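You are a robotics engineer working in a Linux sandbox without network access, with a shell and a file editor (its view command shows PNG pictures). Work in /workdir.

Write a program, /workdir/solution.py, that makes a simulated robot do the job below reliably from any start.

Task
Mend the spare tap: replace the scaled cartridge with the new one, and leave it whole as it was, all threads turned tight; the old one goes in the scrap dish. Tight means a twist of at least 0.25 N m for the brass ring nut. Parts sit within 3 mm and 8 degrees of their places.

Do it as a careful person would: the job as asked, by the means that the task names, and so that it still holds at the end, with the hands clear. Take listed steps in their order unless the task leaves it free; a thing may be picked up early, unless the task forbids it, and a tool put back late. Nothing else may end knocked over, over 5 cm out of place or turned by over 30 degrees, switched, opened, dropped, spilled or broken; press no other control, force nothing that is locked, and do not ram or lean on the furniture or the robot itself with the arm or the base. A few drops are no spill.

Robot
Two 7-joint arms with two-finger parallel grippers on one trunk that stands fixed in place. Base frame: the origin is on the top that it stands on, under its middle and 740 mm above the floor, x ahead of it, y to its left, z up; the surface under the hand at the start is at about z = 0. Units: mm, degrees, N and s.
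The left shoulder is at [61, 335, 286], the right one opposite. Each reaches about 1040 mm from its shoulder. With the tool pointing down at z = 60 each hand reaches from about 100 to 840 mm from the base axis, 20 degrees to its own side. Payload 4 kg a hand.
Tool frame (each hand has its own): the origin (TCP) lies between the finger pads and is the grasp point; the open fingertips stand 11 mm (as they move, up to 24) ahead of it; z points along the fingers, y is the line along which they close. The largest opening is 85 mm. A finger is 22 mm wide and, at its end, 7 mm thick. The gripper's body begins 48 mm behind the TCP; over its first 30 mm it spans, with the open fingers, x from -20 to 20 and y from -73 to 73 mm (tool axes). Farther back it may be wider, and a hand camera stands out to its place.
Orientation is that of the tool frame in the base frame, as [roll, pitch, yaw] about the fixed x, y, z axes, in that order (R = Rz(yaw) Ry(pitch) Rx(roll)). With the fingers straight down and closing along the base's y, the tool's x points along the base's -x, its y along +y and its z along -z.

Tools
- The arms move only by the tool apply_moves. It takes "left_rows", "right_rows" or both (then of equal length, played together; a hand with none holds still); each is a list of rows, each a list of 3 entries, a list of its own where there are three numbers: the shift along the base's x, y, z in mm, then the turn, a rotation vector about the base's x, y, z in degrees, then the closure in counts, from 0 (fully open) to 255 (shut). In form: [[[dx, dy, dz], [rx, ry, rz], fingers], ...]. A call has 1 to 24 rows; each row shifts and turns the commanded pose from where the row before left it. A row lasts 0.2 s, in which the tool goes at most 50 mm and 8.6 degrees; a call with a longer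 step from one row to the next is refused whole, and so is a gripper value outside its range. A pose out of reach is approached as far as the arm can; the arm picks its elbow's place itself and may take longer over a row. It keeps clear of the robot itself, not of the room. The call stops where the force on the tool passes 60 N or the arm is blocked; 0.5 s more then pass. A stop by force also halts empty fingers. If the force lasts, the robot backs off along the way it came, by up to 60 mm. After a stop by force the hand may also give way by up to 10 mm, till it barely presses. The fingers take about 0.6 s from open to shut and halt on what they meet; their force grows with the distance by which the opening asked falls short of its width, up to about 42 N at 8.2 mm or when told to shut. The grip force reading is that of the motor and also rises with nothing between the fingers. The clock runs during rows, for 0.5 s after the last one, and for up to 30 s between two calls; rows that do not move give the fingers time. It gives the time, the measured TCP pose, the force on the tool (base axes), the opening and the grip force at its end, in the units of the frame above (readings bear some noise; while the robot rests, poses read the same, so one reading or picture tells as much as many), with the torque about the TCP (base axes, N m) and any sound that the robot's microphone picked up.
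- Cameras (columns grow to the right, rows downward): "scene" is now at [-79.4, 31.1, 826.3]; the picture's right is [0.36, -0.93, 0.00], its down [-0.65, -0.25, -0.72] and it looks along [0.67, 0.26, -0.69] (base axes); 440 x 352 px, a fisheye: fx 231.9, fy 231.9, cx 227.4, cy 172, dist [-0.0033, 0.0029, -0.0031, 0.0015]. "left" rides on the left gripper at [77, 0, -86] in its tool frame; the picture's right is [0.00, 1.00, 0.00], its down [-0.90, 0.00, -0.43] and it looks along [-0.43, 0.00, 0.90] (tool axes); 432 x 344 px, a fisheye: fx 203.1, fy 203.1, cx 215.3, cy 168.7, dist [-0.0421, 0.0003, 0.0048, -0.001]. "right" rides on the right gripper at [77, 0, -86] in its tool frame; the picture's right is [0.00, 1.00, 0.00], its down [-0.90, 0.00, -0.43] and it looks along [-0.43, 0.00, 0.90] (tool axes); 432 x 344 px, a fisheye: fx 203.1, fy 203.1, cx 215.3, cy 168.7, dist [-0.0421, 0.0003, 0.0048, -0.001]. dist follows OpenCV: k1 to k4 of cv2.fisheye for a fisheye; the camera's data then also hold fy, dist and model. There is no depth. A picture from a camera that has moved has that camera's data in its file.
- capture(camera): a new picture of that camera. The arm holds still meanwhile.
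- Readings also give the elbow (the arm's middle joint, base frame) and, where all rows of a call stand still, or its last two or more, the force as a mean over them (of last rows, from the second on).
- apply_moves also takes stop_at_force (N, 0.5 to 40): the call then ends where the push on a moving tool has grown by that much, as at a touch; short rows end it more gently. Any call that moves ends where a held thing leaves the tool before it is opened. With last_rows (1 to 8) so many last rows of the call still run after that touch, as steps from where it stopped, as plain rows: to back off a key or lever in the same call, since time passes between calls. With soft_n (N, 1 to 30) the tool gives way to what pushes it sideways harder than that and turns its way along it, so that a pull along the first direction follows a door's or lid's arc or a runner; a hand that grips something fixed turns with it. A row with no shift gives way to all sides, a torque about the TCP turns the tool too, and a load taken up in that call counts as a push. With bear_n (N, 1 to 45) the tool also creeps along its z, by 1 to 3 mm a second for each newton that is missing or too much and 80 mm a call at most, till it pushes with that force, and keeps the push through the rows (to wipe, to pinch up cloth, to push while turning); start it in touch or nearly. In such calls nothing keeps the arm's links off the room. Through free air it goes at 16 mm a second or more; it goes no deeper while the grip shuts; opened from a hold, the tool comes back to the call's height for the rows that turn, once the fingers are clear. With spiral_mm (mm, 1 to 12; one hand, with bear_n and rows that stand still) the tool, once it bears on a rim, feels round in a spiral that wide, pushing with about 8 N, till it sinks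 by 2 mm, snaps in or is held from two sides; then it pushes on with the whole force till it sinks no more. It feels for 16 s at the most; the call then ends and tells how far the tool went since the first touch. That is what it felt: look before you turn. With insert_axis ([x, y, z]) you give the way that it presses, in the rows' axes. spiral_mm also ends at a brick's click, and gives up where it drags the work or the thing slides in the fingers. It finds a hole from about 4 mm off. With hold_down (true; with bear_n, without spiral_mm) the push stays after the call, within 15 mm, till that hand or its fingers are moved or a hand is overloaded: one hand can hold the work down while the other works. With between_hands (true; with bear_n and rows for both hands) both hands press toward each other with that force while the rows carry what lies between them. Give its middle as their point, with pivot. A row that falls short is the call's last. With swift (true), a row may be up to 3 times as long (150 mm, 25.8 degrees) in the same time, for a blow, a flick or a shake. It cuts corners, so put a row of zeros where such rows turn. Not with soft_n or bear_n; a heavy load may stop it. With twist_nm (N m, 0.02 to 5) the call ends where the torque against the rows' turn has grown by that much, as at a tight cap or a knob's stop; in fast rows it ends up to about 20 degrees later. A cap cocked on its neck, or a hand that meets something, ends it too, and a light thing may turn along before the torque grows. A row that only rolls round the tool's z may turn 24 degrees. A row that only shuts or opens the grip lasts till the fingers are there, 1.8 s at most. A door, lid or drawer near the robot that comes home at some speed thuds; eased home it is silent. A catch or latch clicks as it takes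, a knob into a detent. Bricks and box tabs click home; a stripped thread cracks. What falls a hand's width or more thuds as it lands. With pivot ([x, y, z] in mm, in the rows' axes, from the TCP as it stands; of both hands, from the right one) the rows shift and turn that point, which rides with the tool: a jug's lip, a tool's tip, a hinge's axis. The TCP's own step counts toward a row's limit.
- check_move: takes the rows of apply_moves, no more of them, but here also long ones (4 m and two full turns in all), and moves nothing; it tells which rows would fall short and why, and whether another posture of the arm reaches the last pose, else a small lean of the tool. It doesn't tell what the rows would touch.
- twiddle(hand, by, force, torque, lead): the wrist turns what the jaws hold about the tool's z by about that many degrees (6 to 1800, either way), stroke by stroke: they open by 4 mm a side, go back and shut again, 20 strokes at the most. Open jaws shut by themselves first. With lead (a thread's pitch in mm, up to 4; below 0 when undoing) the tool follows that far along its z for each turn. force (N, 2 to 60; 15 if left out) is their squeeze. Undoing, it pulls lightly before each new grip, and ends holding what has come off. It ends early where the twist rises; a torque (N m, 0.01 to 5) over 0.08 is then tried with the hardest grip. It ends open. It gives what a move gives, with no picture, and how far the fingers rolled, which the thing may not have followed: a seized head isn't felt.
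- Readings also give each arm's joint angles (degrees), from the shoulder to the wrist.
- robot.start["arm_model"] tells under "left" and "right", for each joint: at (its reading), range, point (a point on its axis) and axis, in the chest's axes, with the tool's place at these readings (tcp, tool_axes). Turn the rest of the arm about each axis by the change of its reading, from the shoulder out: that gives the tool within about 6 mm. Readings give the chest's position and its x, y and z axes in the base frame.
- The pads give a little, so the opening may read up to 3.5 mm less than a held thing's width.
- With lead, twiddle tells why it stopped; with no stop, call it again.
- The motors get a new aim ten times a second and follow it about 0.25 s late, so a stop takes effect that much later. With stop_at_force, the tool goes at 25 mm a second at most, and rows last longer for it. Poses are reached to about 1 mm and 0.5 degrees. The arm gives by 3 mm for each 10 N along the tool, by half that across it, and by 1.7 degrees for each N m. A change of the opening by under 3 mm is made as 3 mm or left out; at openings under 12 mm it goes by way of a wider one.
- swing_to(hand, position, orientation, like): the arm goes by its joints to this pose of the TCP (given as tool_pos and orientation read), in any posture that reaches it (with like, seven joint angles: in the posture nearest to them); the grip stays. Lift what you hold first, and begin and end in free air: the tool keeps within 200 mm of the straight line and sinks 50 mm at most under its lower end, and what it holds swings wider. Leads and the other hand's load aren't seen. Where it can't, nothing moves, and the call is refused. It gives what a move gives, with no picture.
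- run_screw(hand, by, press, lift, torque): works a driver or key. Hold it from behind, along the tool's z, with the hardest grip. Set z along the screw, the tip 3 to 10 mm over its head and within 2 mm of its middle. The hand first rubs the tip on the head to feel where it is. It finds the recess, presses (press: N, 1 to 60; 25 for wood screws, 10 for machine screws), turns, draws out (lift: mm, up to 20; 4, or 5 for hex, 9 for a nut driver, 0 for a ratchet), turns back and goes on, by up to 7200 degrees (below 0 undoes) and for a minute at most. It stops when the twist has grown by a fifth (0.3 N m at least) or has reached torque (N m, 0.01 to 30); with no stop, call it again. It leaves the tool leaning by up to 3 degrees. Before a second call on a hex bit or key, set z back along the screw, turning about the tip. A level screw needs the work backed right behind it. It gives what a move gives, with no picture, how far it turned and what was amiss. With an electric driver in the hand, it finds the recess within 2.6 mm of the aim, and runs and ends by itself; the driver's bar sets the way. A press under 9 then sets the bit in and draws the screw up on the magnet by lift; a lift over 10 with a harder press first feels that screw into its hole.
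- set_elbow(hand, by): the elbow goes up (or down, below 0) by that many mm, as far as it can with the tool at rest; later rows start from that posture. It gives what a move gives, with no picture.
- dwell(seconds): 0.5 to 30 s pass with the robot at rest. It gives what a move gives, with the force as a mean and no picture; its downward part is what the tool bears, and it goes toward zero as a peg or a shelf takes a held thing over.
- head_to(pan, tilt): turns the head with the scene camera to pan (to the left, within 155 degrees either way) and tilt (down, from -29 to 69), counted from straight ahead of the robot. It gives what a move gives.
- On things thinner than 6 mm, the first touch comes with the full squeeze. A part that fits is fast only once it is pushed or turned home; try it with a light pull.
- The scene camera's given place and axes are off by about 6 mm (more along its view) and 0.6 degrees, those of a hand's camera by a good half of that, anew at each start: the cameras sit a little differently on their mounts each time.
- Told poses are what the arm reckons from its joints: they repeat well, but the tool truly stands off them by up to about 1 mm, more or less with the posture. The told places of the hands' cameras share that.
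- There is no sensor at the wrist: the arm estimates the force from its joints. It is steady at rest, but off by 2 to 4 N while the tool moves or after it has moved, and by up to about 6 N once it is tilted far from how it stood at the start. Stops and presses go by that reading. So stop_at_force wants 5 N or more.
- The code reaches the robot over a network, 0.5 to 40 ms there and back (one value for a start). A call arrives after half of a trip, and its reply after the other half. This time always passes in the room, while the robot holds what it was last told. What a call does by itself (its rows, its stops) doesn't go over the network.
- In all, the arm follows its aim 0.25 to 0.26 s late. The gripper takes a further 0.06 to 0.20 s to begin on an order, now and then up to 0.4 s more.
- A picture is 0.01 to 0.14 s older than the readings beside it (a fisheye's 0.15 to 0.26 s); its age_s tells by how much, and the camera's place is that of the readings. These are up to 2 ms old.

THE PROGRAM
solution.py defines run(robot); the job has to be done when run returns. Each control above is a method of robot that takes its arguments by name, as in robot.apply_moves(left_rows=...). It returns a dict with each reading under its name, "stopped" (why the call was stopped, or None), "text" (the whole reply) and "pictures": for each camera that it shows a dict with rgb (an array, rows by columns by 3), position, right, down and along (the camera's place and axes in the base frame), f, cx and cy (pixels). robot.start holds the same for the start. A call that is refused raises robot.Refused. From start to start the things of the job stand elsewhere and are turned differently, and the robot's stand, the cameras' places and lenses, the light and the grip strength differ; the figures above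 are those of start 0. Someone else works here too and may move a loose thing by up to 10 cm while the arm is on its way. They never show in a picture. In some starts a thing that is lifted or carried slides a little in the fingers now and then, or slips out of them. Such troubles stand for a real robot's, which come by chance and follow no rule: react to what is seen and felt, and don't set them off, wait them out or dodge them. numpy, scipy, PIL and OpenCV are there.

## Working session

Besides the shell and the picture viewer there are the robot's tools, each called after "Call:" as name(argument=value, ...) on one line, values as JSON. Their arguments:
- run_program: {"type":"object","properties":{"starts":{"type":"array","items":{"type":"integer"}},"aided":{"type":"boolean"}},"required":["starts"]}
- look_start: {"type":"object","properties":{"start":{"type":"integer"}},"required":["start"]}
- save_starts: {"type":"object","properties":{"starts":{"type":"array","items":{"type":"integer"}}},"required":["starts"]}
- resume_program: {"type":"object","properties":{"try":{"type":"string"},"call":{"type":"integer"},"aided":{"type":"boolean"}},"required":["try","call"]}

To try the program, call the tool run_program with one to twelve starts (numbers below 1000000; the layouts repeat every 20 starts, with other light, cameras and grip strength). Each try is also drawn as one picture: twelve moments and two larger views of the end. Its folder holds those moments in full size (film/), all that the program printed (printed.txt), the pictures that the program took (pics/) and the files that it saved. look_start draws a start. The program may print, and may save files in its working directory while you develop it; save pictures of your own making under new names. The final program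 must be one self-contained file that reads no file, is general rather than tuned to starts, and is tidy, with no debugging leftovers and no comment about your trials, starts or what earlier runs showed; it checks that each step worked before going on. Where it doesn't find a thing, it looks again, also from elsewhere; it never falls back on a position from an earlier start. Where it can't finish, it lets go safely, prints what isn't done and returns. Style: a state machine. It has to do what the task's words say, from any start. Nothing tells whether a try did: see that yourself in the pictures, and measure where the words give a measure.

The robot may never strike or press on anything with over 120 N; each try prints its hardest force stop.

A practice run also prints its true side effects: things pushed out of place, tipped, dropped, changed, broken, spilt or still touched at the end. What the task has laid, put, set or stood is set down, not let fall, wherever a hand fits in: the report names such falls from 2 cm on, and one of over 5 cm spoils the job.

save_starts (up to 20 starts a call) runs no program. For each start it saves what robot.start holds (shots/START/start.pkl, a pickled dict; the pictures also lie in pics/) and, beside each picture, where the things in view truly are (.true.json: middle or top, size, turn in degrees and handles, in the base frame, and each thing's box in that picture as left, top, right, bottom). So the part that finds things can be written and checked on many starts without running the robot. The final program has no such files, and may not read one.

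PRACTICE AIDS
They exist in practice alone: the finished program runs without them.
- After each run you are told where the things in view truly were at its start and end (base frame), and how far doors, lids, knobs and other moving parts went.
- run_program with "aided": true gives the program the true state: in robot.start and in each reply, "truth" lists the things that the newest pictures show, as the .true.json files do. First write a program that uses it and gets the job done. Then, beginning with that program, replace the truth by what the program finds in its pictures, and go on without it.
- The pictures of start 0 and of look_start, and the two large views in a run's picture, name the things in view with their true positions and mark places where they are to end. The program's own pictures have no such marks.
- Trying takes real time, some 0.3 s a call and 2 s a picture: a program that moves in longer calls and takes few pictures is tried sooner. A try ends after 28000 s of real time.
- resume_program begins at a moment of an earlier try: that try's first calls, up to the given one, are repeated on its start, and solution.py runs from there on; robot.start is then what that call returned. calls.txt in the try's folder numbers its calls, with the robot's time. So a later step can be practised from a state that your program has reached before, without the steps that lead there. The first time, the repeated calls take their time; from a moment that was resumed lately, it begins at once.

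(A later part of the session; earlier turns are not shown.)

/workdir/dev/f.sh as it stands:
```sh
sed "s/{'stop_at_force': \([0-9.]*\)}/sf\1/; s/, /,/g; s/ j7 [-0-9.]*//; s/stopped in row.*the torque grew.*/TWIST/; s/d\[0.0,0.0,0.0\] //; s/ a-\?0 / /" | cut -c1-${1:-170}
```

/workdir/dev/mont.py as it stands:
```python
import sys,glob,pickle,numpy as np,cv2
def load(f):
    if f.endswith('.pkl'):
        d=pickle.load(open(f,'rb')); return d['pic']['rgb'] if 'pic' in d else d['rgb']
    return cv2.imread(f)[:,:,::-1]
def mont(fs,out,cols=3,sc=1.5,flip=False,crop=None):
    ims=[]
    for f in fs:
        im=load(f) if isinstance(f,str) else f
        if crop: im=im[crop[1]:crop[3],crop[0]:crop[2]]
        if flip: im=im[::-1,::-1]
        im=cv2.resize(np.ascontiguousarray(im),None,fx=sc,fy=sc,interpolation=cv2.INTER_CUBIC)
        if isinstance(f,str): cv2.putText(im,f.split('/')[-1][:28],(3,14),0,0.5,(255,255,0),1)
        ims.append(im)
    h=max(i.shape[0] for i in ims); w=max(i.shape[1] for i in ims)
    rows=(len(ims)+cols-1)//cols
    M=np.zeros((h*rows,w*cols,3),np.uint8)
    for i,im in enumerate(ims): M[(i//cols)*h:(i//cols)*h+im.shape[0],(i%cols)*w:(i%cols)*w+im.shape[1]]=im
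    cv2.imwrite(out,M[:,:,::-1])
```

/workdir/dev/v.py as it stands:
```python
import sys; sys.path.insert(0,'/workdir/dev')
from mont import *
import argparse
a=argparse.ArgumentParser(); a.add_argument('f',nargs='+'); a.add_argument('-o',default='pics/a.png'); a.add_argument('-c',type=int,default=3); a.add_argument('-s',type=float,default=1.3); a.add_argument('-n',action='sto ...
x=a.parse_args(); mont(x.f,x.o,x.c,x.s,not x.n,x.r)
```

```bash
cd /workdir && for s in 109 115 101; do echo "== $s"; grep -B7 -A14 -m1 ">>> take_off" runs/024_start$s/log.txt | bash dev/f.sh 230; done
```

```text
== 109
124 203 take_off:scaled d[0.0,0.0,-48.7] g78 sf7.0 p [384.7,21.5,129.2] F [-1.2,0.0,-1.8] Tz 0.02 w 58.8  
   TRUE scaled cartridge [385.0,21.0,113.0] yaw -60.0 tilt 0
   TAP moved 0.27 [384.8,21.1] [0.8,-0.5]
126 204 take_off:scaled d[0.1,-0.4,0.3] g78  p [385.1,21.1,129.3] F [-0.5,0.6,-1.7] Tz -0.04 w 58.8  
127 205 take_off:scaled g255  p [385.3,21.2,129.1] F [-0.9,1.8,-0.5] Tz -0.13 w 34.7  
128 207 take_off:scaled d[0.0,0.0,16.0] g255 sf22 p [385.6,21.5,145.5] F [0.5,1.2,-3.1] Tz -0.08 w 34.7  
129 208 take_off:scaled d[0.0,0.0,69.5] g255  p [385.2,21.3,154.1] F [-1.2,0.7,-2.0] Tz -0.09 w 22.7 STOP ['stopped in row 1 (right hand): the held thing left the tool; the commanded pose is now the measured one']
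>>> take_off (scaled cartridge): the part slipped out of the fingers
130 208 recover:scaled g139  p [385.3,21.3,154.6] F [-0.7,0.2,-1.8] Tz -0.09 w 38.4  
131 210 recover:scaled d[0.0,0.0,60.4] g139  p [385.3,20.7,214.9] F [1.2,-0.2,-2.3] Tz -0.18 w 38.4  
132 211 search:scaled g0  p [385.2,21.0,214.7] F [-0.4,0.8,-1.5] Tz -0.11 w 84.8  
133 212 search:scaled d[0.0,0.0,115.3] g0  p [385.2,21.4,329.8] F [0.1,1.3,-0.2] Tz -0.06 w 84.8  
   TRUE scaled cartridge [385.0,22.0,113.0] yaw -62.0 tilt 0
   FOUND scaled cartridge [([-0.4,122.4,0.0],-121,90,0.45),([-2.5,122.1,0.0],0,0,0.42),([381.3,-402.1,0.0],-70,90,0.41)] 0.2s
135 215 search:scaled d[-55.2,168.6,0.2] a51 g0  p [329.8,189.9,329.8] F [0.1,0.0,-0.4] Tz -0.09 w 84.8  
   TRUE scaled cartridge [385.0,22.0,113.0] yaw -62.0 tilt 0
   FOUND scaled cartridge [([506.8,-13.1,0.0],71,90,0.45),([560.4,329.8,0.0],-170,90,0.44),([507.6,-11.1,0.0],0,0,0.44)] 0.2s
137 218 search:scaled d[0.2,-419.9,20.2] a-50 g0  p [329.9,-230.6,349.6] F [0.0,2.1,-0.8] Tz 0.04 w 84.8  
   TRUE scaled cartridge [385.0,22.0,113.0] yaw -62.0 tilt 0
   FOUND scaled cartridge [([351.6,-614.4,8.0],-22,90,0.42),([357.4,-615.1,8.0],0,0,0.42),([607.6,-326.7,0.0],0,0,0.41)] 0.2s
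139 223 search:scaled d[0.1,230.6,-19.6] a-110 g0  p [330.0,1.3,329.8] F [-0.3,-1.1,-0.9] Tz -0.08 w 84.8  
   TRUE scaled cartridge [385.0,22.0,113.0] yaw -62.0 tilt 0
== 115
125 200 take_off:scaled d[0.0,0.0,-48.7] g78 sf7.0 p [232.0,46.3,129.0] F [-0.4,-0.3,-1.7] Tz 0.21 w 58.8  
   TRUE scaled cartridge [233.0,46.0,113.0] yaw -125.0 tilt 0
   TAP moved 0.21 [232.5,46.1] [-0.5,-0.5]
127 201 take_off:scaled d[0.5,-0.2,0.5] g78  p [232.7,46.4,129.1] F [-0.5,-0.4,-1.8] Tz 0.13 w 58.8  
128 203 take_off:scaled g255  p [232.7,46.4,129.2] F [-0.6,-0.4,-1.6] Tz 0.12 w 34.7  
129 204 take_off:scaled d[0.0,0.0,16.0] g255 sf22 p [232.5,45.7,145.7] F [-0.1,-0.5,-2.1] Tz 0.14 w 34.7  
130 206 take_off:scaled d[0.0,0.0,69.3] g255  p [233.6,45.5,215.2] F [-0.7,-0.5,-0.7] Tz 0.17 w 0.0 STOP ['stopped in row 3 (right hand): the held thing left the tool; the commanded pose is now the measured one']
>>> take_off (scaled cartridge): the part slipped out of the fingers
131 207 recover:scaled g207  p [233.6,45.5,215.1] F [-0.7,-0.7,-0.5] Tz 0.17 w 16.0  
132 208 search:scaled g0  p [233.6,45.5,215.1] F [-0.6,-0.5,-0.6] Tz 0.17 w 85.1  
133 210 search:scaled d[0.0,0.0,114.9] g0  p [233.6,45.3,330.0] F [0.4,-0.2,-1.5] Tz 0.07 w 85.1  
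   TRUE scaled cartridge [246.0,55.0,126.0] yaw -116.0 tilt 41
   FOUND scaled cartridge [([290.0,-135.6,0.0],144,90,0.44),([97.1,283.2,8.0],156,90,0.42),([92.0,282.8,8.0],0,0,0.39)] 0.2s
135 214 search:scaled d[96.4,144.7,0.0] a116 g0  p [329.9,189.6,330.1] F [0.5,-0.6,-1.8] Tz 0.03 w 85.1  
   TRUE scaled cartridge [246.0,55.0,126.0] yaw -116.0 tilt 41
   FOUND scaled cartridge [([562.3,329.2,0.0],-165,90,0.42),([283.8,-122.9,0.0],0,0,0.42),([228.4,-362.6,0.0],-4,90,0.42)] 0.2s
137 217 search:scaled d[0.1,-419.6,19.9] a-50 g0  p [329.2,-229.9,349.6] F [-0.2,-0.4,-1.9] Tz 0.08 w 85.1  
   TRUE scaled cartridge [246.0,55.0,126.0] yaw -116.0 tilt 41
   FOUND scaled cartridge [([319.4,-561.4,8.0],-110,90,0.38),([411.5,89.9,0.0],-180,90,0.35),([325.4,-578.9,8.0],0,0,0.34)] 0.2s
139 222 search:scaled d[0.8,229.9,-19.6] a-110 g0  p [330.8,-0.2,330.8] F [0.3,0.4,-0.9] Tz 0.08 w 85.1  
   TRUE scaled cartridge [246.0,55.0,126.0] yaw -116.0 tilt 41
   FOUND scaled cartridge [([84.8,266.2,0.0],149,90,0.48),([82.4,270.8,0.0],0,0,0.41),([256.2,172.4,0.0],-113,90,0.4)] 0.2s
== 101
97 167 take_off:ring a-180 g75  p [261.3,-44.5,125.4] F [-1.7,-0.5,0.5] Tz 0.09 w 60.5  
98 169 take_off:ring d[0.0,0.2,0.1] g75  p [261.1,-44.1,125.4] F [-0.3,-0.8,1.4] Tz 0.03 w 60.5  
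99 170 take_off:ring g255  p [260.9,-44.4,125.4] F [0.7,0.4,1.3] Tz 0.06 w 47.1  
100 174 take_off:ring a180 g255  p [260.0,-43.9,125.4] F [-3.2,3.6,1.3] Tz 0.01 w 47.1  
101 175 take_off:ring d[0.0,0.0,4.0] g255  p [261.6,-44.8,129.0] F [0.2,-0.9,0.6] Tz 0.02 w 47.1  
102 176 take_off:ring d[0.0,0.0,16.0] g255 sf22 p [261.6,-44.5,145.7] F [-1.7,1.4,0.4] Tz 0.01 w 47.1  
103 178 take_off:ring d[0.0,0.0,69.3] g255  p [261.0,-44.9,214.7] F [-0.1,-0.6,1.9] Tz -0.05 w 0.0 STOP ['stopped in row 3 (right hand): the held thing left the tool; the commanded pose is now the measured one']
>>> take_off (ring nut): the part slipped out of the fingers
104 178 recover:ring g207  p [261.0,-44.9,214.6] F [0.0,-0.4,2.0] Tz -0.05 w 16.1  
105 180 search:ring g0  p [261.0,-44.9,214.6] F [0.0,-0.5,2.1] Tz -0.06 w 84.9  
106 181 search:ring d[0.0,0.0,115.4] g0  p [261.3,-44.9,330.7] F [-1.3,1.8,-0.3] Tz 0.05 w 84.9  
   TRUE ring nut [259.0,-48.0,117.0] yaw 121.0 tilt 17
   FOUND ring nut [([264.2,-509.0,8.0],50,90,0.34),([360.2,129.3,8.0],110,90,0.33),([195.9,-543.6,8.0],0,0,0.31)] 0.2s
108 184 search:ring d[68.7,234.9,-0.7] a25 g0  p [329.8,190.2,329.6] F [0.3,0.2,0.7] Tz 0.01 w 84.9  
   TRUE ring nut [259.0,-48.0,117.0] yaw 121.0 tilt 17
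   FOUND ring nut [([311.5,121.7,8.0],21,90,0.51),([511.4,49.9,8.0],59,90,0.41),([520.9,39.0,8.0],0,180,0.36)] 0.2s
110 185 take_off:scaled g78  p [329.7,190.1,329.6] F [0.3,0.2,0.6] Tz 0.0 w 58.9  
111 188 take_off:scaled d[-68.4,-234.4,-114.6] a-49 g78  p [260.8,-44.4,214.7] F [-1.1,0.5,2.0] Tz -0.01 w 58.9  
   TRUE scaled cartridge [260.0,-45.0,113.0] yaw -57.0 tilt 0
   TAP moved 1.33 [261.1,-43.1] [0.2,0.9]
113 189 take_off:scaled d[0.3,1.3,-36.7] g78  p [261.4,-43.5,177.8] F [-0.2,-0.4,2.2] Tz 0.03 w 58.9  
   TRUE scaled cartridge [260.0,-45.0,113.0] yaw -57.0 tilt 0
```

```bash
cd /workdir && rm -f pics/a.png; python3 dev/v.py $(for s in 109 115 101 107; do ls runs/024_start$s/v*search_[sr]* | head -1; done; ls runs/024_start112/v*search_r* | head -3; ls runs/024_start106/v*search_r* | head -1) -c 4 -s 1
```

```text
(no output)
```

View /workdir/pics/a.png

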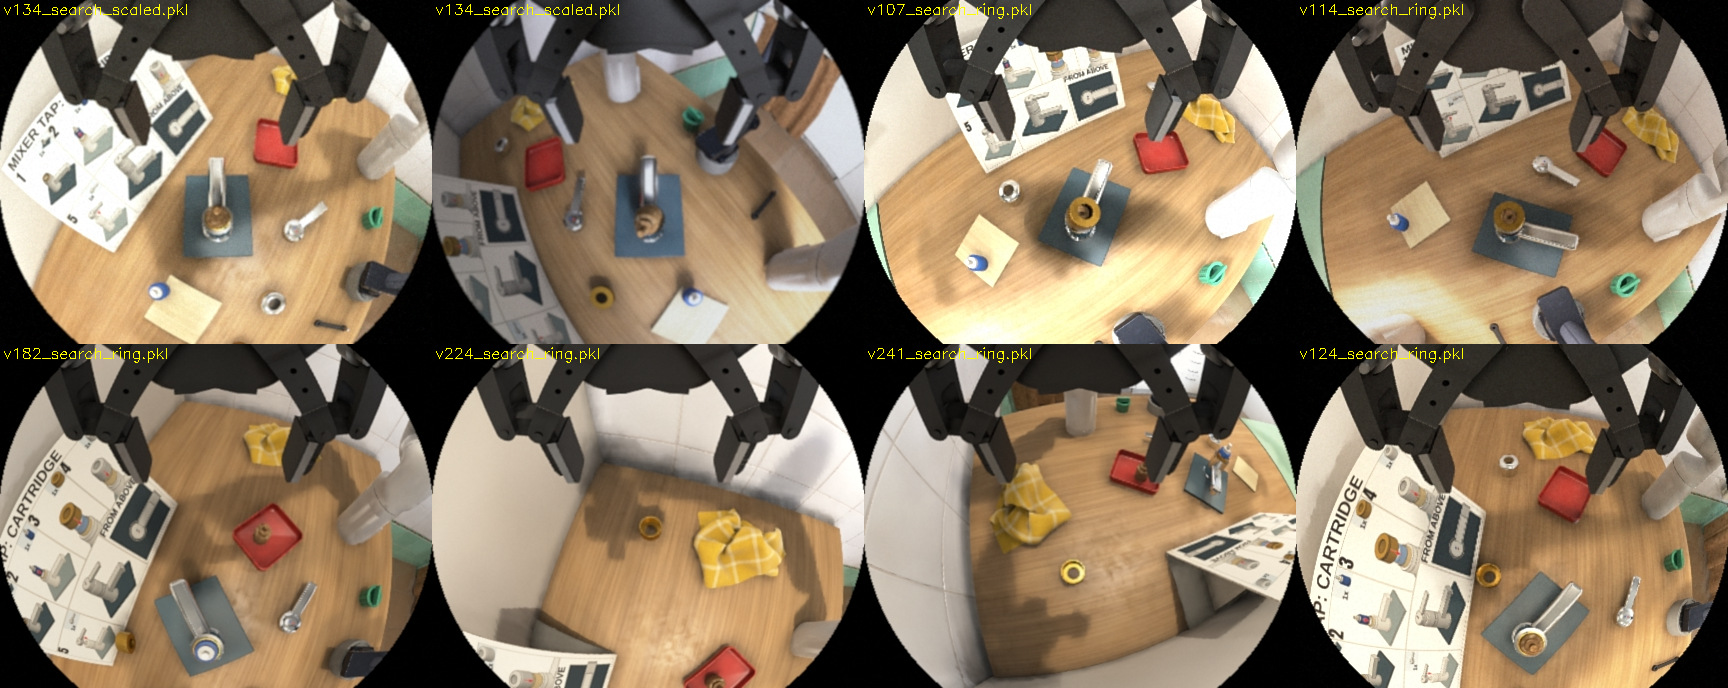

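```bash
cd /workdir && echo == 107; grep -B3 -A62 -m1 ">>> take_off" runs/024_start107/log.txt | grep -v "FOUND\|search" | bash dev/f.sh 130 | cut -d' ' -f1,4-; echo == 111;  grep -A20 -m1 "fetch:new" runs/024_start111/log.txt | bash dev/f.sh 150
```

```text
== 107
108 d[0.0,0.0,4.0] g255  p [211.6,10.2,128.7] F [-2.7,0.6,-0.4] Tz 0.04 w 46.8  
109 d[0.0,0.0,16.0] g255 sf22 p [212.3,10.3,145.9] F [1.4,-1.1,-1.2] Tz 0.03 w 46.8  
110 d[0.0,0.0,69.1] g255  p [211.9,10.2,214.2] F [0.8,0.6,0.8] Tz 0.18 w 0.0 STOP ['stopped in row 3 (right hand
>>> nut): the part slipped out of the fingers
111 g207  p [211.9,10.3,214.2] F [0.8,0.6,0.8] Tz 0.18 w 16.0  
 TRUE ring nut [212.0,12.0,113.0] yaw -127.0 tilt 0
 TRUE ring nut [212.0,12.0,113.0] yaw -127.0 tilt 0
 TRUE ring nut [212.0,12.0,113.0] yaw -127.0 tilt 0
 TRUE ring nut [212.0,12.0,113.0] yaw -127.0 tilt 0
 TRUE ring nut [212.0,12.0,113.0] yaw -127.0 tilt 0
123 g0  p [248.7,0.2,350.1] F [0.4,0.0,0.5] Tz 0.18 w 85.3  
124 d[-37.0,10.4,-135.1] a-122 g0  p [211.2,10.3,216.3] F [1.4,0.9,1.0] Tz 0.15 w 85.3  
 TRUE ring nut [212.0,12.0,113.0] yaw -127.0 tilt 0
 TAP moved 0.86 [212.4,11.1] [-0.0,-0.9]
126 d[1.2,0.8,-42.3] g0  p [212.7,11.3,174.1] F [0.6,-1.6,1.5] Tz 0.09 w 85.3  
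 TRUE ring nut [212.0,12.0,113.0] yaw -127.0 tilt 0
 TAP moved 0.65 [212.1,10.5] [-0.3,-1.5]
128 d[0.0,0.0,-53.1] g0 sf7.0 p [212.7,12.0,121.1] F [1.1,-2.2,1.8] Tz 0.14 w 85.3  
 TRUE ring nut [212.0,12.0,113.0] yaw -127.0 tilt 0
 TAP moved 0.36 [211.8,10.5] [-0.6,-1.5]
130 d[-0.9,-1.5,-0.1] g0  p [211.5,10.1,121.2] F [2.0,-0.6,0.5] Tz 0.12 w 85.3  
131 g255  p [210.7,10.6,121.4] F [-1.0,1.1,0.6] Tz 0.1 w 46.8  
132 g75  p [212.1,9.9,121.4] F [0.4,0.0,-0.9] Tz 0.1 w 60.1  
133 a-72 g75  p [211.6,10.2,121.2] F [-0.5,0.4,0.8] Tz 0.12 w 60.1  
134 d[0.2,0.3,-0.2] g75  p [211.7,10.2,121.2] F [-0.4,0.5,0.7] Tz 0.13 w 60.1  
135 g255  p [212.2,12.2,121.8] F [1.0,2.9,1.1] Tz 0.09 w 46.3  
136 a180 g255  p [212.4,10.9,120.7] F [1.8,0.9,0.9] Tz -0.28 w 46.8  
137 g75  p [211.0,10.6,120.8] F [0.6,-0.4,2.3] Tz 0.08 w 60.3  
138 a-180 g75  p [211.7,10.4,120.9] F [1.8,-1.9,0.5] Tz 0.16 w 60.3  
139 d[0.1,0.1,0.8] g75  p [211.4,10.4,121.9] F [0.2,-0.4,-0.4] Tz 0.19 w 60.3  
140 g255  p [212.0,11.1,122.1] F [0.1,2.4,-1.3] Tz 0.17 w 46.8  
141 a180 g255  p [211.3,8.4,121.0] F [-2.7,-2.8,1.1] Tz -0.37 w 47.2  
142 g75  p [211.4,10.5,122.0] F [-0.8,-2.7,0.0] Tz 0.14 w 60.3  
143 a-180 g75  p [211.7,10.2,121.3] F [0.9,-0.6,-1.3] Tz 0.03 w 60.3  
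144 d[0.1,0.3,1.2] g75  p [212.2,11.3,122.3] F [0.2,-1.3,0.5] Tz -0.01 w 60.3  
145 g255  p [210.9,8.5,123.2] F [-2.3,-5.5,1.5] Tz 0.24 w 47.2  
146 a180 g255  p [209.1,7.9,122.1] F [-5.6,-4.6,-0.8] Tz -0.4 w 47.2  
147 g75  p [209.1,7.9,122.0] F [0.4,0.6,-0.7] Tz 0.19 w 60.3  
148 a-179 g75  p [211.8,11.2,122.9] F [0.8,1.0,1.4] Tz 0.17 w 60.3  
149 d[-0.0,-0.7,0.3] g75  p [212.0,11.0,122.9] F [1.3,0.6,1.3] Tz 0.16 w 60.3  
150 g255  p [211.1,7.0,122.7] F [0.9,-6.3,1.8] Tz 0.15 w 47.2  
151 a180 g255  p [209.1,7.1,122.7] F [-8.0,-6.6,3.0] Tz -0.71 w 46.3  
152 g75  p [209.1,7.1,122.7] F [-0.9,-1.0,1.0] Tz 0.07 w 59.6  
153 a-179 g75  p [211.8,10.1,123.6] F [1.9,0.1,0.4] Tz 0.08 w 59.6  
154 d[-0.0,0.4,0.4] g75  p [212.0,10.2,123.4] F [0.9,-0.8,0.0] Tz 0.1 w 59.6  
155 g255  p [210.0,6.7,123.7] F [-1.4,-5.6,3.8] Tz 0.13 w 46.8  
156 a180 g255  p [210.6,8.6,123.0] F [-1.6,-3.8,-0.1] Tz -0.1 w 46.3  
157 g75  p [210.6,8.7,123.0] F [1.5,-1.3,-0.4] Tz 0.12 w 59.6  
158 a-181 g75  p [212.1,10.9,123.3] F [-0.9,-0.7,0.4] Tz 0.31 w 59.6  
159 d[-0.3,-0.4,1.5] g75  p [211.8,10.5,124.6] F [1.3,0.0,-0.8] Tz 0.28 w 59.6  
160 g255  p [210.9,8.4,125.0] F [-0.6,-2.8,2.7] Tz 0.26 w 46.3  
161 a180 g255  p [209.4,7.9,124.4] F [-6.4,-3.3,-1.8] Tz -0.33 w 47.2  
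162 d[0.0,0.0,4.0] g255  p [209.8,8.6,127.1] F [-3.6,-5.4,-0.5] Tz 0.08 w 47.2  
163 d[0.0,0.0,-4.0] g255  p [212.0,10.8,128.1] F [-1.2,-2.2,4.9] Tz 0.09 w 47.2  
164 g75  p [212.1,10.8,128.1] F [0.4,-1.7,-0.4] Tz 0.11 w 60.3  
== 111
142 225 fetch:new g60  p [331.5,-275.9,214.9] F [1.9,1.5,-0.7] Tz -0.4 w 65.6  
143 229 fetch:new d[138.4,447.3,0.1] a-40 g60  p [469.3,171.9,214.8] F [1.2,1.7,-0.2] Tz -0.25 w 65.6  
   TRUE new cartridge [481.0,168.0,17.0] yaw 62.0 tilt 90
   FOUND new cartridge [([471.6,172.7,0.0],56,90,0.65),([459.1,177.9,0.0],0,0,0.4)] 0.1s
145 231 fetch:new d[2.3,0.8,-134.8] a-6 g60  p [472.8,172.3,79.5] F [0.2,1.2,-0.6] Tz -0.08 w 65.6  
   TRUE new cartridge [481.0,168.0,17.0] yaw 62.0 tilt 90
   FOUND new cartridge [([467.7,172.7,0.0],-145,90,0.44),([458.0,182.6,0.0],0,0,0.44)] 0.1s
147 233 fetch:new d[0.0,0.0,135.5] g60  p [472.1,172.7,215.3] F [1.7,-0.4,-1.6] Tz -0.06 w 65.6  
149 233 fetch:new g60  p [472.3,172.8,215.7] F [0.7,-0.1,-1.6] Tz -0.03 w 65.6  
150 239 fetch:new d[-4.6,-0.1,-0.7] a159 g60  p [467.8,172.7,215.6] F [0.5,0.2,-0.7] Tz -0.38 w 65.6  
   TRUE new cartridge [481.0,168.0,17.0] yaw 62.0 tilt 90
   FOUND new cartridge [([471.5,173.6,0.0],61,90,0.71),([469.3,176.6,0.0],0,0,0.44)] 0.1s
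153 240 fetch:new g60  p [467.8,172.8,215.5] F [0.5,0.2,-0.7] Tz -0.38 w 65.6  
154 245 fetch:new d[3.7,0.8,-0.5] a-154 g60  p [472.1,173.1,215.7] F [2.4,0.6,-1.7] Tz -0.11 w 65.6  
   TRUE new cartridge [481.0,168.0,17.0] yaw 62.0 tilt 90
   FOUND new cartridge [([471.5,172.7,0.0],58,90,0.65),([458.5,176.0,0.0],0,0,0.39)] 0.1s
156 246 fetch:new d[-0.6,-0.4,-135.7] a-4 g60  p [471.2,172.4,79.8] F [1.3,1.5,-1.3] Tz -0.29 w 65.6  
   TRUE new cartridge [481.0,168.0,17.0] yaw 62.0 tilt 90
   FOUND new cartridge [([467.3,173.6,0.0],-143,90,0.47),([458.2,183.0,0.0],0,0,0.46)] 0.1s
158 248 fetch:new d[0.0,0.0,135.2] g60  p [471.3,171.8,214.9] F [1.0,1.1,-2.4] Tz -0.17 w 65.6  
160 249 fetch:new g60  p [471.3,172.1,215.0] F [1.1,1.6,-1.2] Tz -0.21 w 65.6  
```

```bash
cd /workdir && echo == 112; grep -B3 -A75 -m1 ">>> offer" runs/024_start112/log.txt | bash dev/f.sh 170 | cut -d' ' -f1,3-;  echo == 106; grep -B12 -A3 -m1 ">>> press" runs/024_start106/log.txt | bash dev/f.sh 200
```

```text
== 112
176 fetch:ring g255  p [406.0,-334.0,24.7] F [1.4,0.2,1.0] Tz 0.13 w 46.7  
177 fetch:ring d[0.0,0.0,190.3] g255  p [405.1,-333.2,215.5] F [0.0,0.8,-0.5] Tz 0.03 w 46.7  
178 offer:ring d[-73.6,346.5,-0.5] a58 g255  p [362.6,-131.4,214.2] F [0.8,-0.7,0.9] Tz 0.08 w 0.0 STOP ['stopped in row 6 (right hand): the held thing left the tool;
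>>> (ring nut): the part slipped out of the fingers
179 recover:ring g207  p [362.8,-131.1,214.2] F [1.3,-0.6,0.1] Tz 0.11 w 15.9  
180 search:ring g0  p [362.8,-131.1,214.1] F [1.1,-0.5,0.3] Tz 0.1 w 85.3  
181 search:ring d[0.0,0.0,115.9] g0  p [362.2,-131.7,330.3] F [-0.2,0.0,-0.1] Tz 0.06 w 85.3  
  TRUE ring nut [484.0,88.0,23.0] yaw 111.0 tilt 90
  FOUND ring nut [([483.3,86.7,0.0],114,90,0.64),([482.8,88.7,0.0],0,180,0.56),([487.8,91.2,0.0],0,0,0.47)] 0.2s
184 fetch:ring g24  p [362.3,-131.7,330.2] F [-0.1,0.0,0.1] Tz 0.07 w 77.1  
185 fetch:ring d[121.0,218.4,-115.2] a-85 g24  p [484.0,86.6,214.4] F [0.0,0.4,0.8] Tz 0.09 w 77.1  
  TRUE ring nut [484.0,88.0,23.0] yaw 111.0 tilt 90
  FOUND ring nut [([486.0,87.8,0.0],111,90,0.61),([488.0,89.7,0.0],0,180,0.56),([488.0,88.5,0.0],0,0,0.47)] 0.1s
187 fetch:ring d[2.0,1.2,-122.4] a-3 g24  p [485.8,88.2,92.5] F [0.5,-0.1,0.8] Tz 0.16 w 77.1  
  TRUE ring nut [484.0,88.0,23.0] yaw 111.0 tilt 90
  FOUND ring nut [] 0.0s
189 fetch:ring d[-37.3,-14.4,30.0] g24  p [448.1,73.4,122.3] F [0.6,0.0,1.4] Tz 0.06 w 77.1  
  TRUE ring nut [484.0,88.0,23.0] yaw 111.0 tilt 90
  FOUND ring nut [([485.1,88.3,0.0],111,90,0.64),([484.6,88.3,0.0],112,90,0.64),([482.7,88.9,0.0],128,90,0.57)] 0.2s
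191 fetch:ring d[37.0,14.9,0.0] g24  p [485.0,87.9,121.9] F [0.3,-0.4,1.5] Tz 0.22 w 77.1  
192 fetch:ring d[0.0,0.0,-88.4] g24 sf7.0 p [484.5,89.5,35.5] F [-0.5,0.4,4.5] Tz 0.21 w 77.1  
  TRUE ring nut [484.0,88.0,23.0] yaw 111.0 tilt 90
  FOUND ring nut [] 0.0s
194 fetch:ring g255  p [485.5,88.4,34.8] F [-0.9,0.5,3.5] Tz 0.13 w 46.1  
195 fetch:ring d[0.0,0.0,180.2] g255  p [484.9,88.3,214.3] F [-0.6,0.6,-1.0] Tz 0.07 w 46.1  
197 stand_up:ring d[-68.9,-408.3,0.7] a-66 g255  p [415.6,-319.7,215.5] F [0.3,0.6,0.8] Tz 0.17 w 46.1  
  INHAND ring nut rel [-1.7,0.6,-0.5] tilt 90 yaw 90 z 215.5
200 stand_up:ring d[36.4,-36.3,-0.5] g255  p [451.9,-355.9,215.0] F [-0.6,0.1,0.0] Tz 0.13 w 46.1  
  INHAND ring nut rel [-1.3,0.0,0.0] tilt 90 yaw 90 z 215.0
203 stand_up:ring d[-23.9,155.9,0.0] a-45 g255  p [428.5,-199.3,214.7] F [-0.1,-0.5,-0.4] Tz 0.11 w 46.1  
  INHAND ring nut rel [-1.2,0.5,-0.3] tilt 90 yaw 90 z 214.7
205 stand_up:ring d[-0.5,-0.7,-151.2] g255  p [427.3,-200.8,64.0] F [0.1,0.0,-1.1] Tz 0.05 w 46.1  
206 stand_up:ring d[0.0,0.0,-42.5] g255 sf6.0 p [428.1,-200.6,35.0] F [-0.2,-0.5,1.3] Tz 0.26 w 46.1 STOP 
207 stand_up:ring d[0.0,0.0,-13.5] g255 sf6.0 p [427.9,-200.7,35.0] F [-0.6,-0.5,1.6] Tz 0.22 w 46.1 STOP 
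208 stand_up:ring g69  p [428.0,-200.7,34.9] F [-0.1,-0.4,1.3] Tz 0.22 w 61.5  
209 stand_up:ring d[0.0,-8.4,1.6] g69  p [428.0,-209.2,36.6] F [-0.4,0.4,1.1] Tz 0.15 w 61.5  
210 stand_up:ring g255  p [428.0,-209.2,36.4] F [-0.3,0.4,1.7] Tz 0.14 w 46.4  
211 stand_up:ring d[0.0,0.0,30.0] g255  p [427.3,-209.1,66.4] F [-0.9,0.6,-1.1] Tz -0.12 w 46.4  
212 stand_up:ring d[0.7,22.1,-14.3] g255  p [433.3,-191.8,59.7] F [3.3,-12.5,17.0] Tz -0.2 w 46.4  
>>> (ring nut): the arm cannot reach its aim
213 recover:ring d[0.0,0.0,155.3] g255  p [428.7,-187.1,207.9] F [0.4,-0.3,-0.1] Tz 0.06 w 46.4  
>>> (ring nut): the arm cannot reach its aim
214 recover:ring d[0.0,0.0,7.1] g255  p [428.9,-187.3,214.6] F [1.3,-0.6,-1.9] Tz -0.18 w 46.4  
216 park:ring d[48.9,-209.1,0.3] a161 g255  p [477.0,-395.9,214.5] F [0.3,-0.1,-0.1] Tz 0.13 w 46.4  
217 park:ring d[10.2,-43.6,0.1] a34 g255  p [487.1,-439.8,214.6] F [0.6,0.9,-0.3] Tz 0.02 w 46.4  
  INHAND ring nut rel [-2.4,-0.3,6.3] tilt 90 yaw 90 z 214.6
219 park:ring d[0.9,-0.2,-151.1] g255  p [488.0,-439.7,90.1] F [0.7,-0.4,1.1] Tz 0.07 w 0.0 STOP ['stopped in row 6 (right hand): the held thing left the tool; the co
>>> (ring nut): the part slipped out of the fingers
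220 recover:ring g207  p [487.8,-439.6,89.9] F [0.3,-0.8,1.0] Tz 0.11 w 15.9  
221 recover:ring d[0.0,0.0,125.1] g207  p [487.8,-440.0,215.1] F [0.8,-0.1,0.6] Tz -0.01 w 15.9  
222 search:ring g0  p [487.9,-439.8,215.4] F [1.1,-0.3,1.1] Tz -0.04 w 85.3  
223 search:ring d[0.0,0.0,114.6] g0  p [487.8,-439.6,329.4] F [0.8,-0.5,0.1] Tz -0.05 w 85.3  
  TRUE ring nut [509.0,-528.0,13.0] yaw -137.0 tilt 180
  FOUND ring nut [([509.0,-527.5,0.0],0,180,0.7),([508.7,-527.7,0.0],0,180,0.7),([509.0,-526.9,0.0],0,0,0.63)] 0.2s
226 fetch:ring g24  p [487.8,-439.7,329.3] F [0.8,-0.3,-0.1] Tz -0.05 w 77.1  
227 fetch:ring d[21.2,-87.8,-114.3] a-23 g24  p [509.1,-527.5,214.8] F [1.2,-1.3,0.5] Tz 0.1 w 77.1  
  TRUE ring nut [509.0,-528.0,13.0] yaw -137.0 tilt 180
  FOUND ring nut [([510.5,-527.7,0.0],0,180,0.72),([510.6,-527.7,0.0],0,180,0.72),([510.7,-527.0,0.0],0,0,0.62)] 0.2s
229 fetch:ring d[1.4,-0.2,-143.8] g24  p [510.4,-527.0,71.4] F [0.5,-1.1,0.9] Tz 0.01 w 77.1  
  TRUE ring nut [509.0,-528.0,13.0] yaw -137.0 tilt 180
  FOUND ring nut [([510.1,-526.5,0.0],0,180,0.73),([510.3,-526.9,0.0],0,180,0.73),([510.3,-525.0,0.0],0,0,0.64)] 0.2s
231 fetch:ring d[-0.3,0.5,0.0] g24  p [510.5,-527.1,71.5] F [0.7,-0.2,1.3] Tz 0.06 w 77.1  
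232 fetch:ring d[0.0,0.0,-46.5] g24 sf7.0 p [510.3,-527.6,23.9] F [0.6,0.4,0.9] Tz 0.1 w 77.1  
  TRUE ring nut [509.0,-528.0,13.0] yaw -137.0 tilt 180
  FOUND ring nut [([510.8,-526.2,0.0],0,180,0.7),([510.8,-525.6,0.0],0,0,0.63),([513.8,-499.9,0.0],-2,90,0.55)] 0.2s
234 fetch:ring g255  p [510.3,-527.6,24.3] F [0.3,-0.2,0.9] Tz 0.1 w 46.7  
235 fetch:ring d[0.0,0.0,190.7] g255  p [509.9,-527.0,215.2] F [-0.3,-0.4,-0.9] Tz 0.0 w 46.7  
>>> (ring nut): there is no free place for it
237 park:ring d[-21.9,87.0,-0.2] a-97 g255  p [489.0,-440.6,215.1] F [0.4,-1.3,1.8] Tz 0.05 w 0.0 STOP ['heard: thud','stopped in row 14 (right hand): the held thing 
>>> (ring nut): the part slipped out of the fingers
238 recover:ring g207  p [489.0,-440.6,215.0] F [0.3,-1.5,1.7] Tz 0.05 w 15.9  
239 search:ring g0  p [489.0,-440.5,214.9] F [0.2,-1.3,1.8] Tz 0.05 w 85.3  
240 search:ring d[0.0,0.0,115.1] g0  p [489.1,-440.7,330.3] F [-0.6,-0.5,1.1] Tz 0.0 w 85.3  
  TRUE ring nut [490.0,-458.0,13.0] yaw 154.0 tilt 180
  FOUND ring nut [([491.2,-459.0,0.0],0,180,0.72),([492.5,-459.0,0.0],0,0,0.65),([489.7,-464.0,0.0],145,90,0.46)] 0.2s
243 fetch:ring g24  p [489.0,-440.7,330.0] F [-0.6,-0.3,1.4] Tz 0.0 w 77.1  
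244 fetch:ring d[2.2,-18.3,-115.0] a-31 g24  p [490.3,-459.1,215.1] F [0.4,0.7,0.8] Tz 0.15 w 77.1  
  TRUE ring nut [490.0,-458.0,13.0] yaw 154.0 tilt 180
  FOUND ring nut [([364.3,-454.1,8.0],179,90,0.45),([401.4,-577.8,0.0],110,90,0.45),([391.5,-582.7,0.0],0,0,0.4)] 0.2s
== 106
385 597 offer:dome d[0.0,0.0,-17.5] g255 sf6.0 p [414.1,5.7,125.1] F [0.8,-1.2,5.5] Tz -0.07 w 52.0  
386 599 offer:dome g57  p [413.9,5.6,125.1] F [1.4,-0.4,-0.6] Tz -0.08 w 66.0  
387 600 press:dome d[0.0,0.0,40.9] g57  p [413.6,5.8,162.0] F [2.6,-2.2,0.5] Tz -0.12 w 66.0  
388 601 press:dome g147  p [413.6,5.7,161.9] F [2.5,-2.2,0.5] Tz -0.12 w 36.0  
   TRUE dome cover [414.0,5.0,112.0] yaw -105.0 tilt 0
   TAP moved 0.53 [413.5,4.8] [-0.6,-0.2]
390 602 press:dome d[-0.1,-0.9,0.1] g147  p [413.6,4.5,162.1] F [2.1,-2.3,-0.2] Tz -0.04 w 36.0  
391 604 press:dome d[0.0,0.0,-16.1] g147 sf6.0 p [413.8,4.7,153.1] F [0.6,-2.8,0.1] Tz -0.07 w 36.0 STOP 
392 606 press:dome d[0.0,0.0,-7.1] g147 sf6.0 p [413.9,5.0,153.1] F [0.1,-3.0,-0.6] Tz -0.15 w 36.0 STOP 
393 609 press:dome g147 {'bear_n': 32} p [413.7,6.3,150.8] F [-3.6,-6.5,32.4] Tz -0.07 w 39.5  ['heard: snap']
394 611 press:dome d[0.0,0.0,14.0] g147  p [414.4,6.1,152.1] F [1.2,-2.8,6.5] Tz -0.09 w 34.8  
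395 612 press:dome d[0.0,0.0,62.9] g147  p [413.6,3.7,190.5] F [0.8,-2.1,0.1] Tz 0.17 w 37.2 STOP ['stopped in row 3 (right hand): the held thing left the tool; the commanded pose is now the measured 
>>> press (dome cover): the arm cannot reach its aim
396 613 recover:dome g96  p [413.5,3.8,190.5] F [1.2,-2.4,-0.4] Tz 0.16 w 53.2  
397 613 recover:dome d[0.0,0.0,24.5] g96  p [413.8,4.3,215.4] F [1.1,0.2,-0.9] Tz -0.1 w 53.2  
398 614 take_off:dome g0  p [413.7,4.3,215.4] F [0.5,-0.7,-0.6] Tz -0.06 w 85.2  
```

```bash
cd /workdir && awk '$1>=160 && $1<=300 || /TRUE ring|>>>|TAP/' runs/024_start107/log.txt | sed -n '/^160 /,/park:ring/p' | grep -v "g75\|TAP" | bash dev/f.sh 130 | sed 's/take_off:ring//' | cut -d' ' -f1,3- | head -70; rm -f pics/a.png; python3 dev/v.py $(ls runs/024_start107/v*take_off_ring* | sed -n '5p;6p;9p;12p') $(ls runs/024_start112/v*stand_up* | head -3) $(ls runs/024_start111/v*fetch_new* | sed -n 2p) -c 4 -s 1
```

```text
160  g255  p [210.9,8.4,125.0] F [-0.6,-2.8,2.7] Tz 0.26 w 46.3  
161  a180 g255  p [209.4,7.9,124.4] F [-6.4,-3.3,-1.8] Tz -0.33 w 47.2  
162  d[0.0,0.0,4.0] g255  p [209.8,8.6,127.1] F [-3.6,-5.4,-0.5] Tz 0.08 w 47.2  
163  d[0.0,0.0,-4.0] g255  p [212.0,10.8,128.1] F [-1.2,-2.2,4.9] Tz 0.09 w 47.2  
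167  g255  p [210.2,8.2,125.7] F [-1.0,-4.7,3.7] Tz 0.17 w 47.2  
168  a180 g255  p [208.7,8.9,125.5] F [-5.2,-4.0,2.1] Tz 0.16 w 47.2  
169  d[0.0,0.0,4.0] g255  p [208.7,9.0,128.1] F [-2.9,-3.6,-0.8] Tz 0.16 w 47.2  
170  d[0.0,0.0,-4.0] g255  p [208.8,8.8,125.8] F [-4.9,-3.6,1.4] Tz 0.15 w 47.2  
174  g255  p [210.4,8.1,125.1] F [-2.0,-5.6,2.5] Tz 0.19 w 47.2  
175  a180 g255  p [208.4,9.1,125.2] F [-6.7,-5.7,3.4] Tz 0.07 w 47.2  
176  d[0.0,0.0,4.0] g255  p [208.7,8.9,127.2] F [-6.5,-4.1,-2.6] Tz 0.08 w 47.2  
177  d[0.0,0.0,-4.0] g255  p [208.5,9.2,125.5] F [-6.0,-4.4,2.4] Tz 0.1 w 47.2  
181  g255  p [210.2,8.2,126.1] F [-0.6,-6.4,2.6] Tz 0.14 w 47.2  
182  a180 g255  p [208.9,8.8,126.1] F [-6.0,-4.9,0.1] Tz 0.05 w 47.2  
183  d[0.0,0.0,4.0] g255  p [208.6,9.1,128.7] F [-4.6,-5.2,-3.5] Tz 0.1 w 47.2  
184  d[0.0,0.0,-4.0] g255  p [208.7,8.9,126.3] F [-4.8,-6.5,2.5] Tz 0.09 w 47.2  
188  g255  p [210.1,8.3,125.6] F [0.2,-6.5,3.2] Tz 0.16 w 47.2  
189  a180 g255  p [208.7,8.8,125.5] F [-4.2,-4.3,3.8] Tz 0.06 w 47.2  
190  d[0.0,0.0,4.0] g255  p [208.9,8.9,126.9] F [-3.5,-2.0,-0.8] Tz 0.08 w 47.2  
191  d[0.0,0.0,-4.0] g255  p [208.7,8.8,125.6] F [-3.0,-3.9,4.2] Tz 0.09 w 47.2  
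195  g255  p [210.9,7.9,125.2] F [-2.2,-5.8,2.3] Tz 0.16 w 47.2  
196  a180 g255  p [208.0,9.2,125.5] F [-7.4,-4.5,3.8] Tz 0.1 w 47.2  
197  d[0.0,0.0,4.0] g255  p [208.0,8.9,127.2] F [-5.3,-2.5,-1.7] Tz 0.14 w 47.2  
198  d[0.0,0.0,-4.0] g255  p [208.0,8.9,125.9] F [-6.1,-4.5,3.4] Tz 0.19 w 47.2  
202  g255  p [210.2,8.3,125.8] F [-2.4,-5.0,2.0] Tz 0.09 w 47.2  
203  a180 g255  p [208.8,8.9,125.9] F [-5.3,-3.4,4.8] Tz 0.1 w 47.2  
204  d[0.0,0.0,4.0] g255  p [208.9,8.8,127.0] F [-5.1,-1.6,-2.2] Tz 0.14 w 47.2  
205  d[0.0,0.0,-4.0] g255  p [209.0,8.9,125.9] F [-7.3,-5.0,4.5] Tz 0.21 w 47.2  
>>> (ring nut): it does not come free
206 recover:ring g66  p [209.0,8.8,125.9] F [-0.6,-1.1,0.8] Tz 0.2 w 63.6  
207 recover:ring d[0.0,0.0,89.1] g66  p [211.8,10.9,214.8] F [0.0,-2.1,-0.3] Tz 0.11 w 63.6  
208  g0  p [211.9,11.0,214.7] F [-0.1,-2.0,-0.3] Tz 0.11 w 85.3  
209  d[-0.1,-0.5,0.3] a-107 g0  p [211.8,10.9,214.5] F [-1.4,0.2,-0.2] Tz 0.15 w 85.3  
  TRUE ring nut [209.0,8.0,109.0] yaw -92.0 tilt 0
211  d[-2.5,-4.2,0.5] a30 g0  p [209.5,6.9,214.8] F [0.1,-0.4,0.8] Tz 0.11 w 85.3  
  TRUE ring nut [209.0,8.0,109.0] yaw -92.0 tilt 0
213  d[-0.2,0.0,-40.8] g0  p [209.4,6.8,174.0] F [0.1,0.0,1.4] Tz 0.22 w 85.3  
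  TRUE ring nut [209.0,8.0,109.0] yaw -92.0 tilt 0
215  d[0.0,0.0,-53.0] g0 sf7.0 p [209.7,6.5,120.8] F [1.3,-1.6,2.8] Tz 0.16 w 85.3  
  TRUE ring nut [209.0,8.0,109.0] yaw -92.0 tilt 0
217  d[-0.3,-0.2,0.2] g0  p [209.7,6.7,121.1] F [1.1,-1.6,2.9] Tz 0.16 w 85.3  
218  g255  p [209.6,6.7,121.0] F [0.6,-2.5,1.5] Tz 0.12 w 46.3  
222  g255  p [209.8,7.2,120.5] F [0.5,0.0,2.3] Tz 0.15 w 47.2  
223  a180 g255  p [208.5,8.0,121.1] F [-0.9,1.9,1.3] Tz 0.22 w 47.2  
227  g255  p [209.9,7.0,122.5] F [2.9,1.6,0.2] Tz 0.2 w 47.2  
228  a180 g255  p [208.3,8.0,122.4] F [-1.7,2.7,1.2] Tz 0.16 w 47.2  
232  g255  p [210.3,7.0,123.2] F [2.0,-0.9,1.7] Tz 0.04 w 46.8  
233  a180 g255  p [208.4,8.1,123.2] F [-3.5,3.8,3.4] Tz 0.01 w 46.8  
237  g255  p [210.6,6.5,123.3] F [0.8,2.2,-0.7] Tz 0.15 w 46.8  
238  a180 g255  p [208.0,8.3,123.2] F [-3.6,3.7,0.5] Tz 0.03 w 46.3  
242  g255  p [209.7,6.8,124.9] F [0.3,-1.1,1.7] Tz 0.14 w 46.3  
243  a180 g255  p [208.8,7.7,124.9] F [-2.3,2.7,2.1] Tz -0.04 w 46.3  
247  g255  p [209.6,6.7,125.0] F [0.8,-0.3,3.4] Tz 0.1 w 46.3  
248  a180 g255  p [208.6,7.4,125.0] F [-0.2,3.9,2.8] Tz 0.19 w 46.3  
249  d[0.0,0.0,4.0] g255  p [208.4,7.2,127.6] F [-0.4,2.2,-2.3] Tz 0.2 w 46.3  
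250  d[0.0,0.0,-4.0] g255  p [208.4,7.2,125.2] F [-0.6,0.6,2.9] Tz 0.21 w 46.3  
254  g255  p [210.1,6.5,126.2] F [-0.4,-1.2,3.3] Tz 0.18 w 46.3  
255  a180 g255  p [208.5,7.8,126.1] F [-3.4,1.3,2.3] Tz 0.16 w 46.3  
256  d[0.0,0.0,4.0] g255  p [208.5,7.5,128.4] F [-2.5,3.3,-1.7] Tz 0.19 w 46.3  
257  d[0.0,0.0,-4.0] g255  p [208.4,7.6,126.6] F [-3.1,2.8,1.9] Tz 0.22 w 46.3  
261  g255  p [209.2,6.7,126.4] F [-0.4,1.1,2.5] Tz 0.2 w 46.3  
262  a180 g255  p [209.2,7.4,126.5] F [-1.1,1.0,3.1] Tz 0.1 w 46.3  
263  d[0.0,0.0,4.0] g255  p [208.8,7.3,128.7] F [-0.6,1.7,-1.9] Tz 0.09 w 46.3  
264  d[0.0,0.0,-4.0] g255  p [208.8,7.4,126.4] F [0.3,3.0,3.6] Tz 0.14 w 46.3  
268  g255  p [210.0,6.8,125.6] F [0.3,-0.6,1.2] Tz 0.19 w 46.3  
269  a180 g255  p [209.1,7.8,126.1] F [0.0,0.8,2.1] Tz 0.18 w 46.3  
270  d[0.0,0.0,4.0] g255  p [208.8,7.5,128.7] F [-2.1,2.7,-2.6] Tz 0.08 w 46.3  
271  d[0.0,0.0,-4.0] g255  p [209.1,7.8,125.9] F [-1.6,1.2,0.9] Tz 0.09 w 46.3  
275  g255  p [209.9,6.8,125.7] F [1.1,0.4,0.7] Tz 0.11 w 46.3  
276  a180 g255  p [208.9,7.8,126.1] F [-2.0,4.3,-0.2] Tz 0.06 w 46.3  
```

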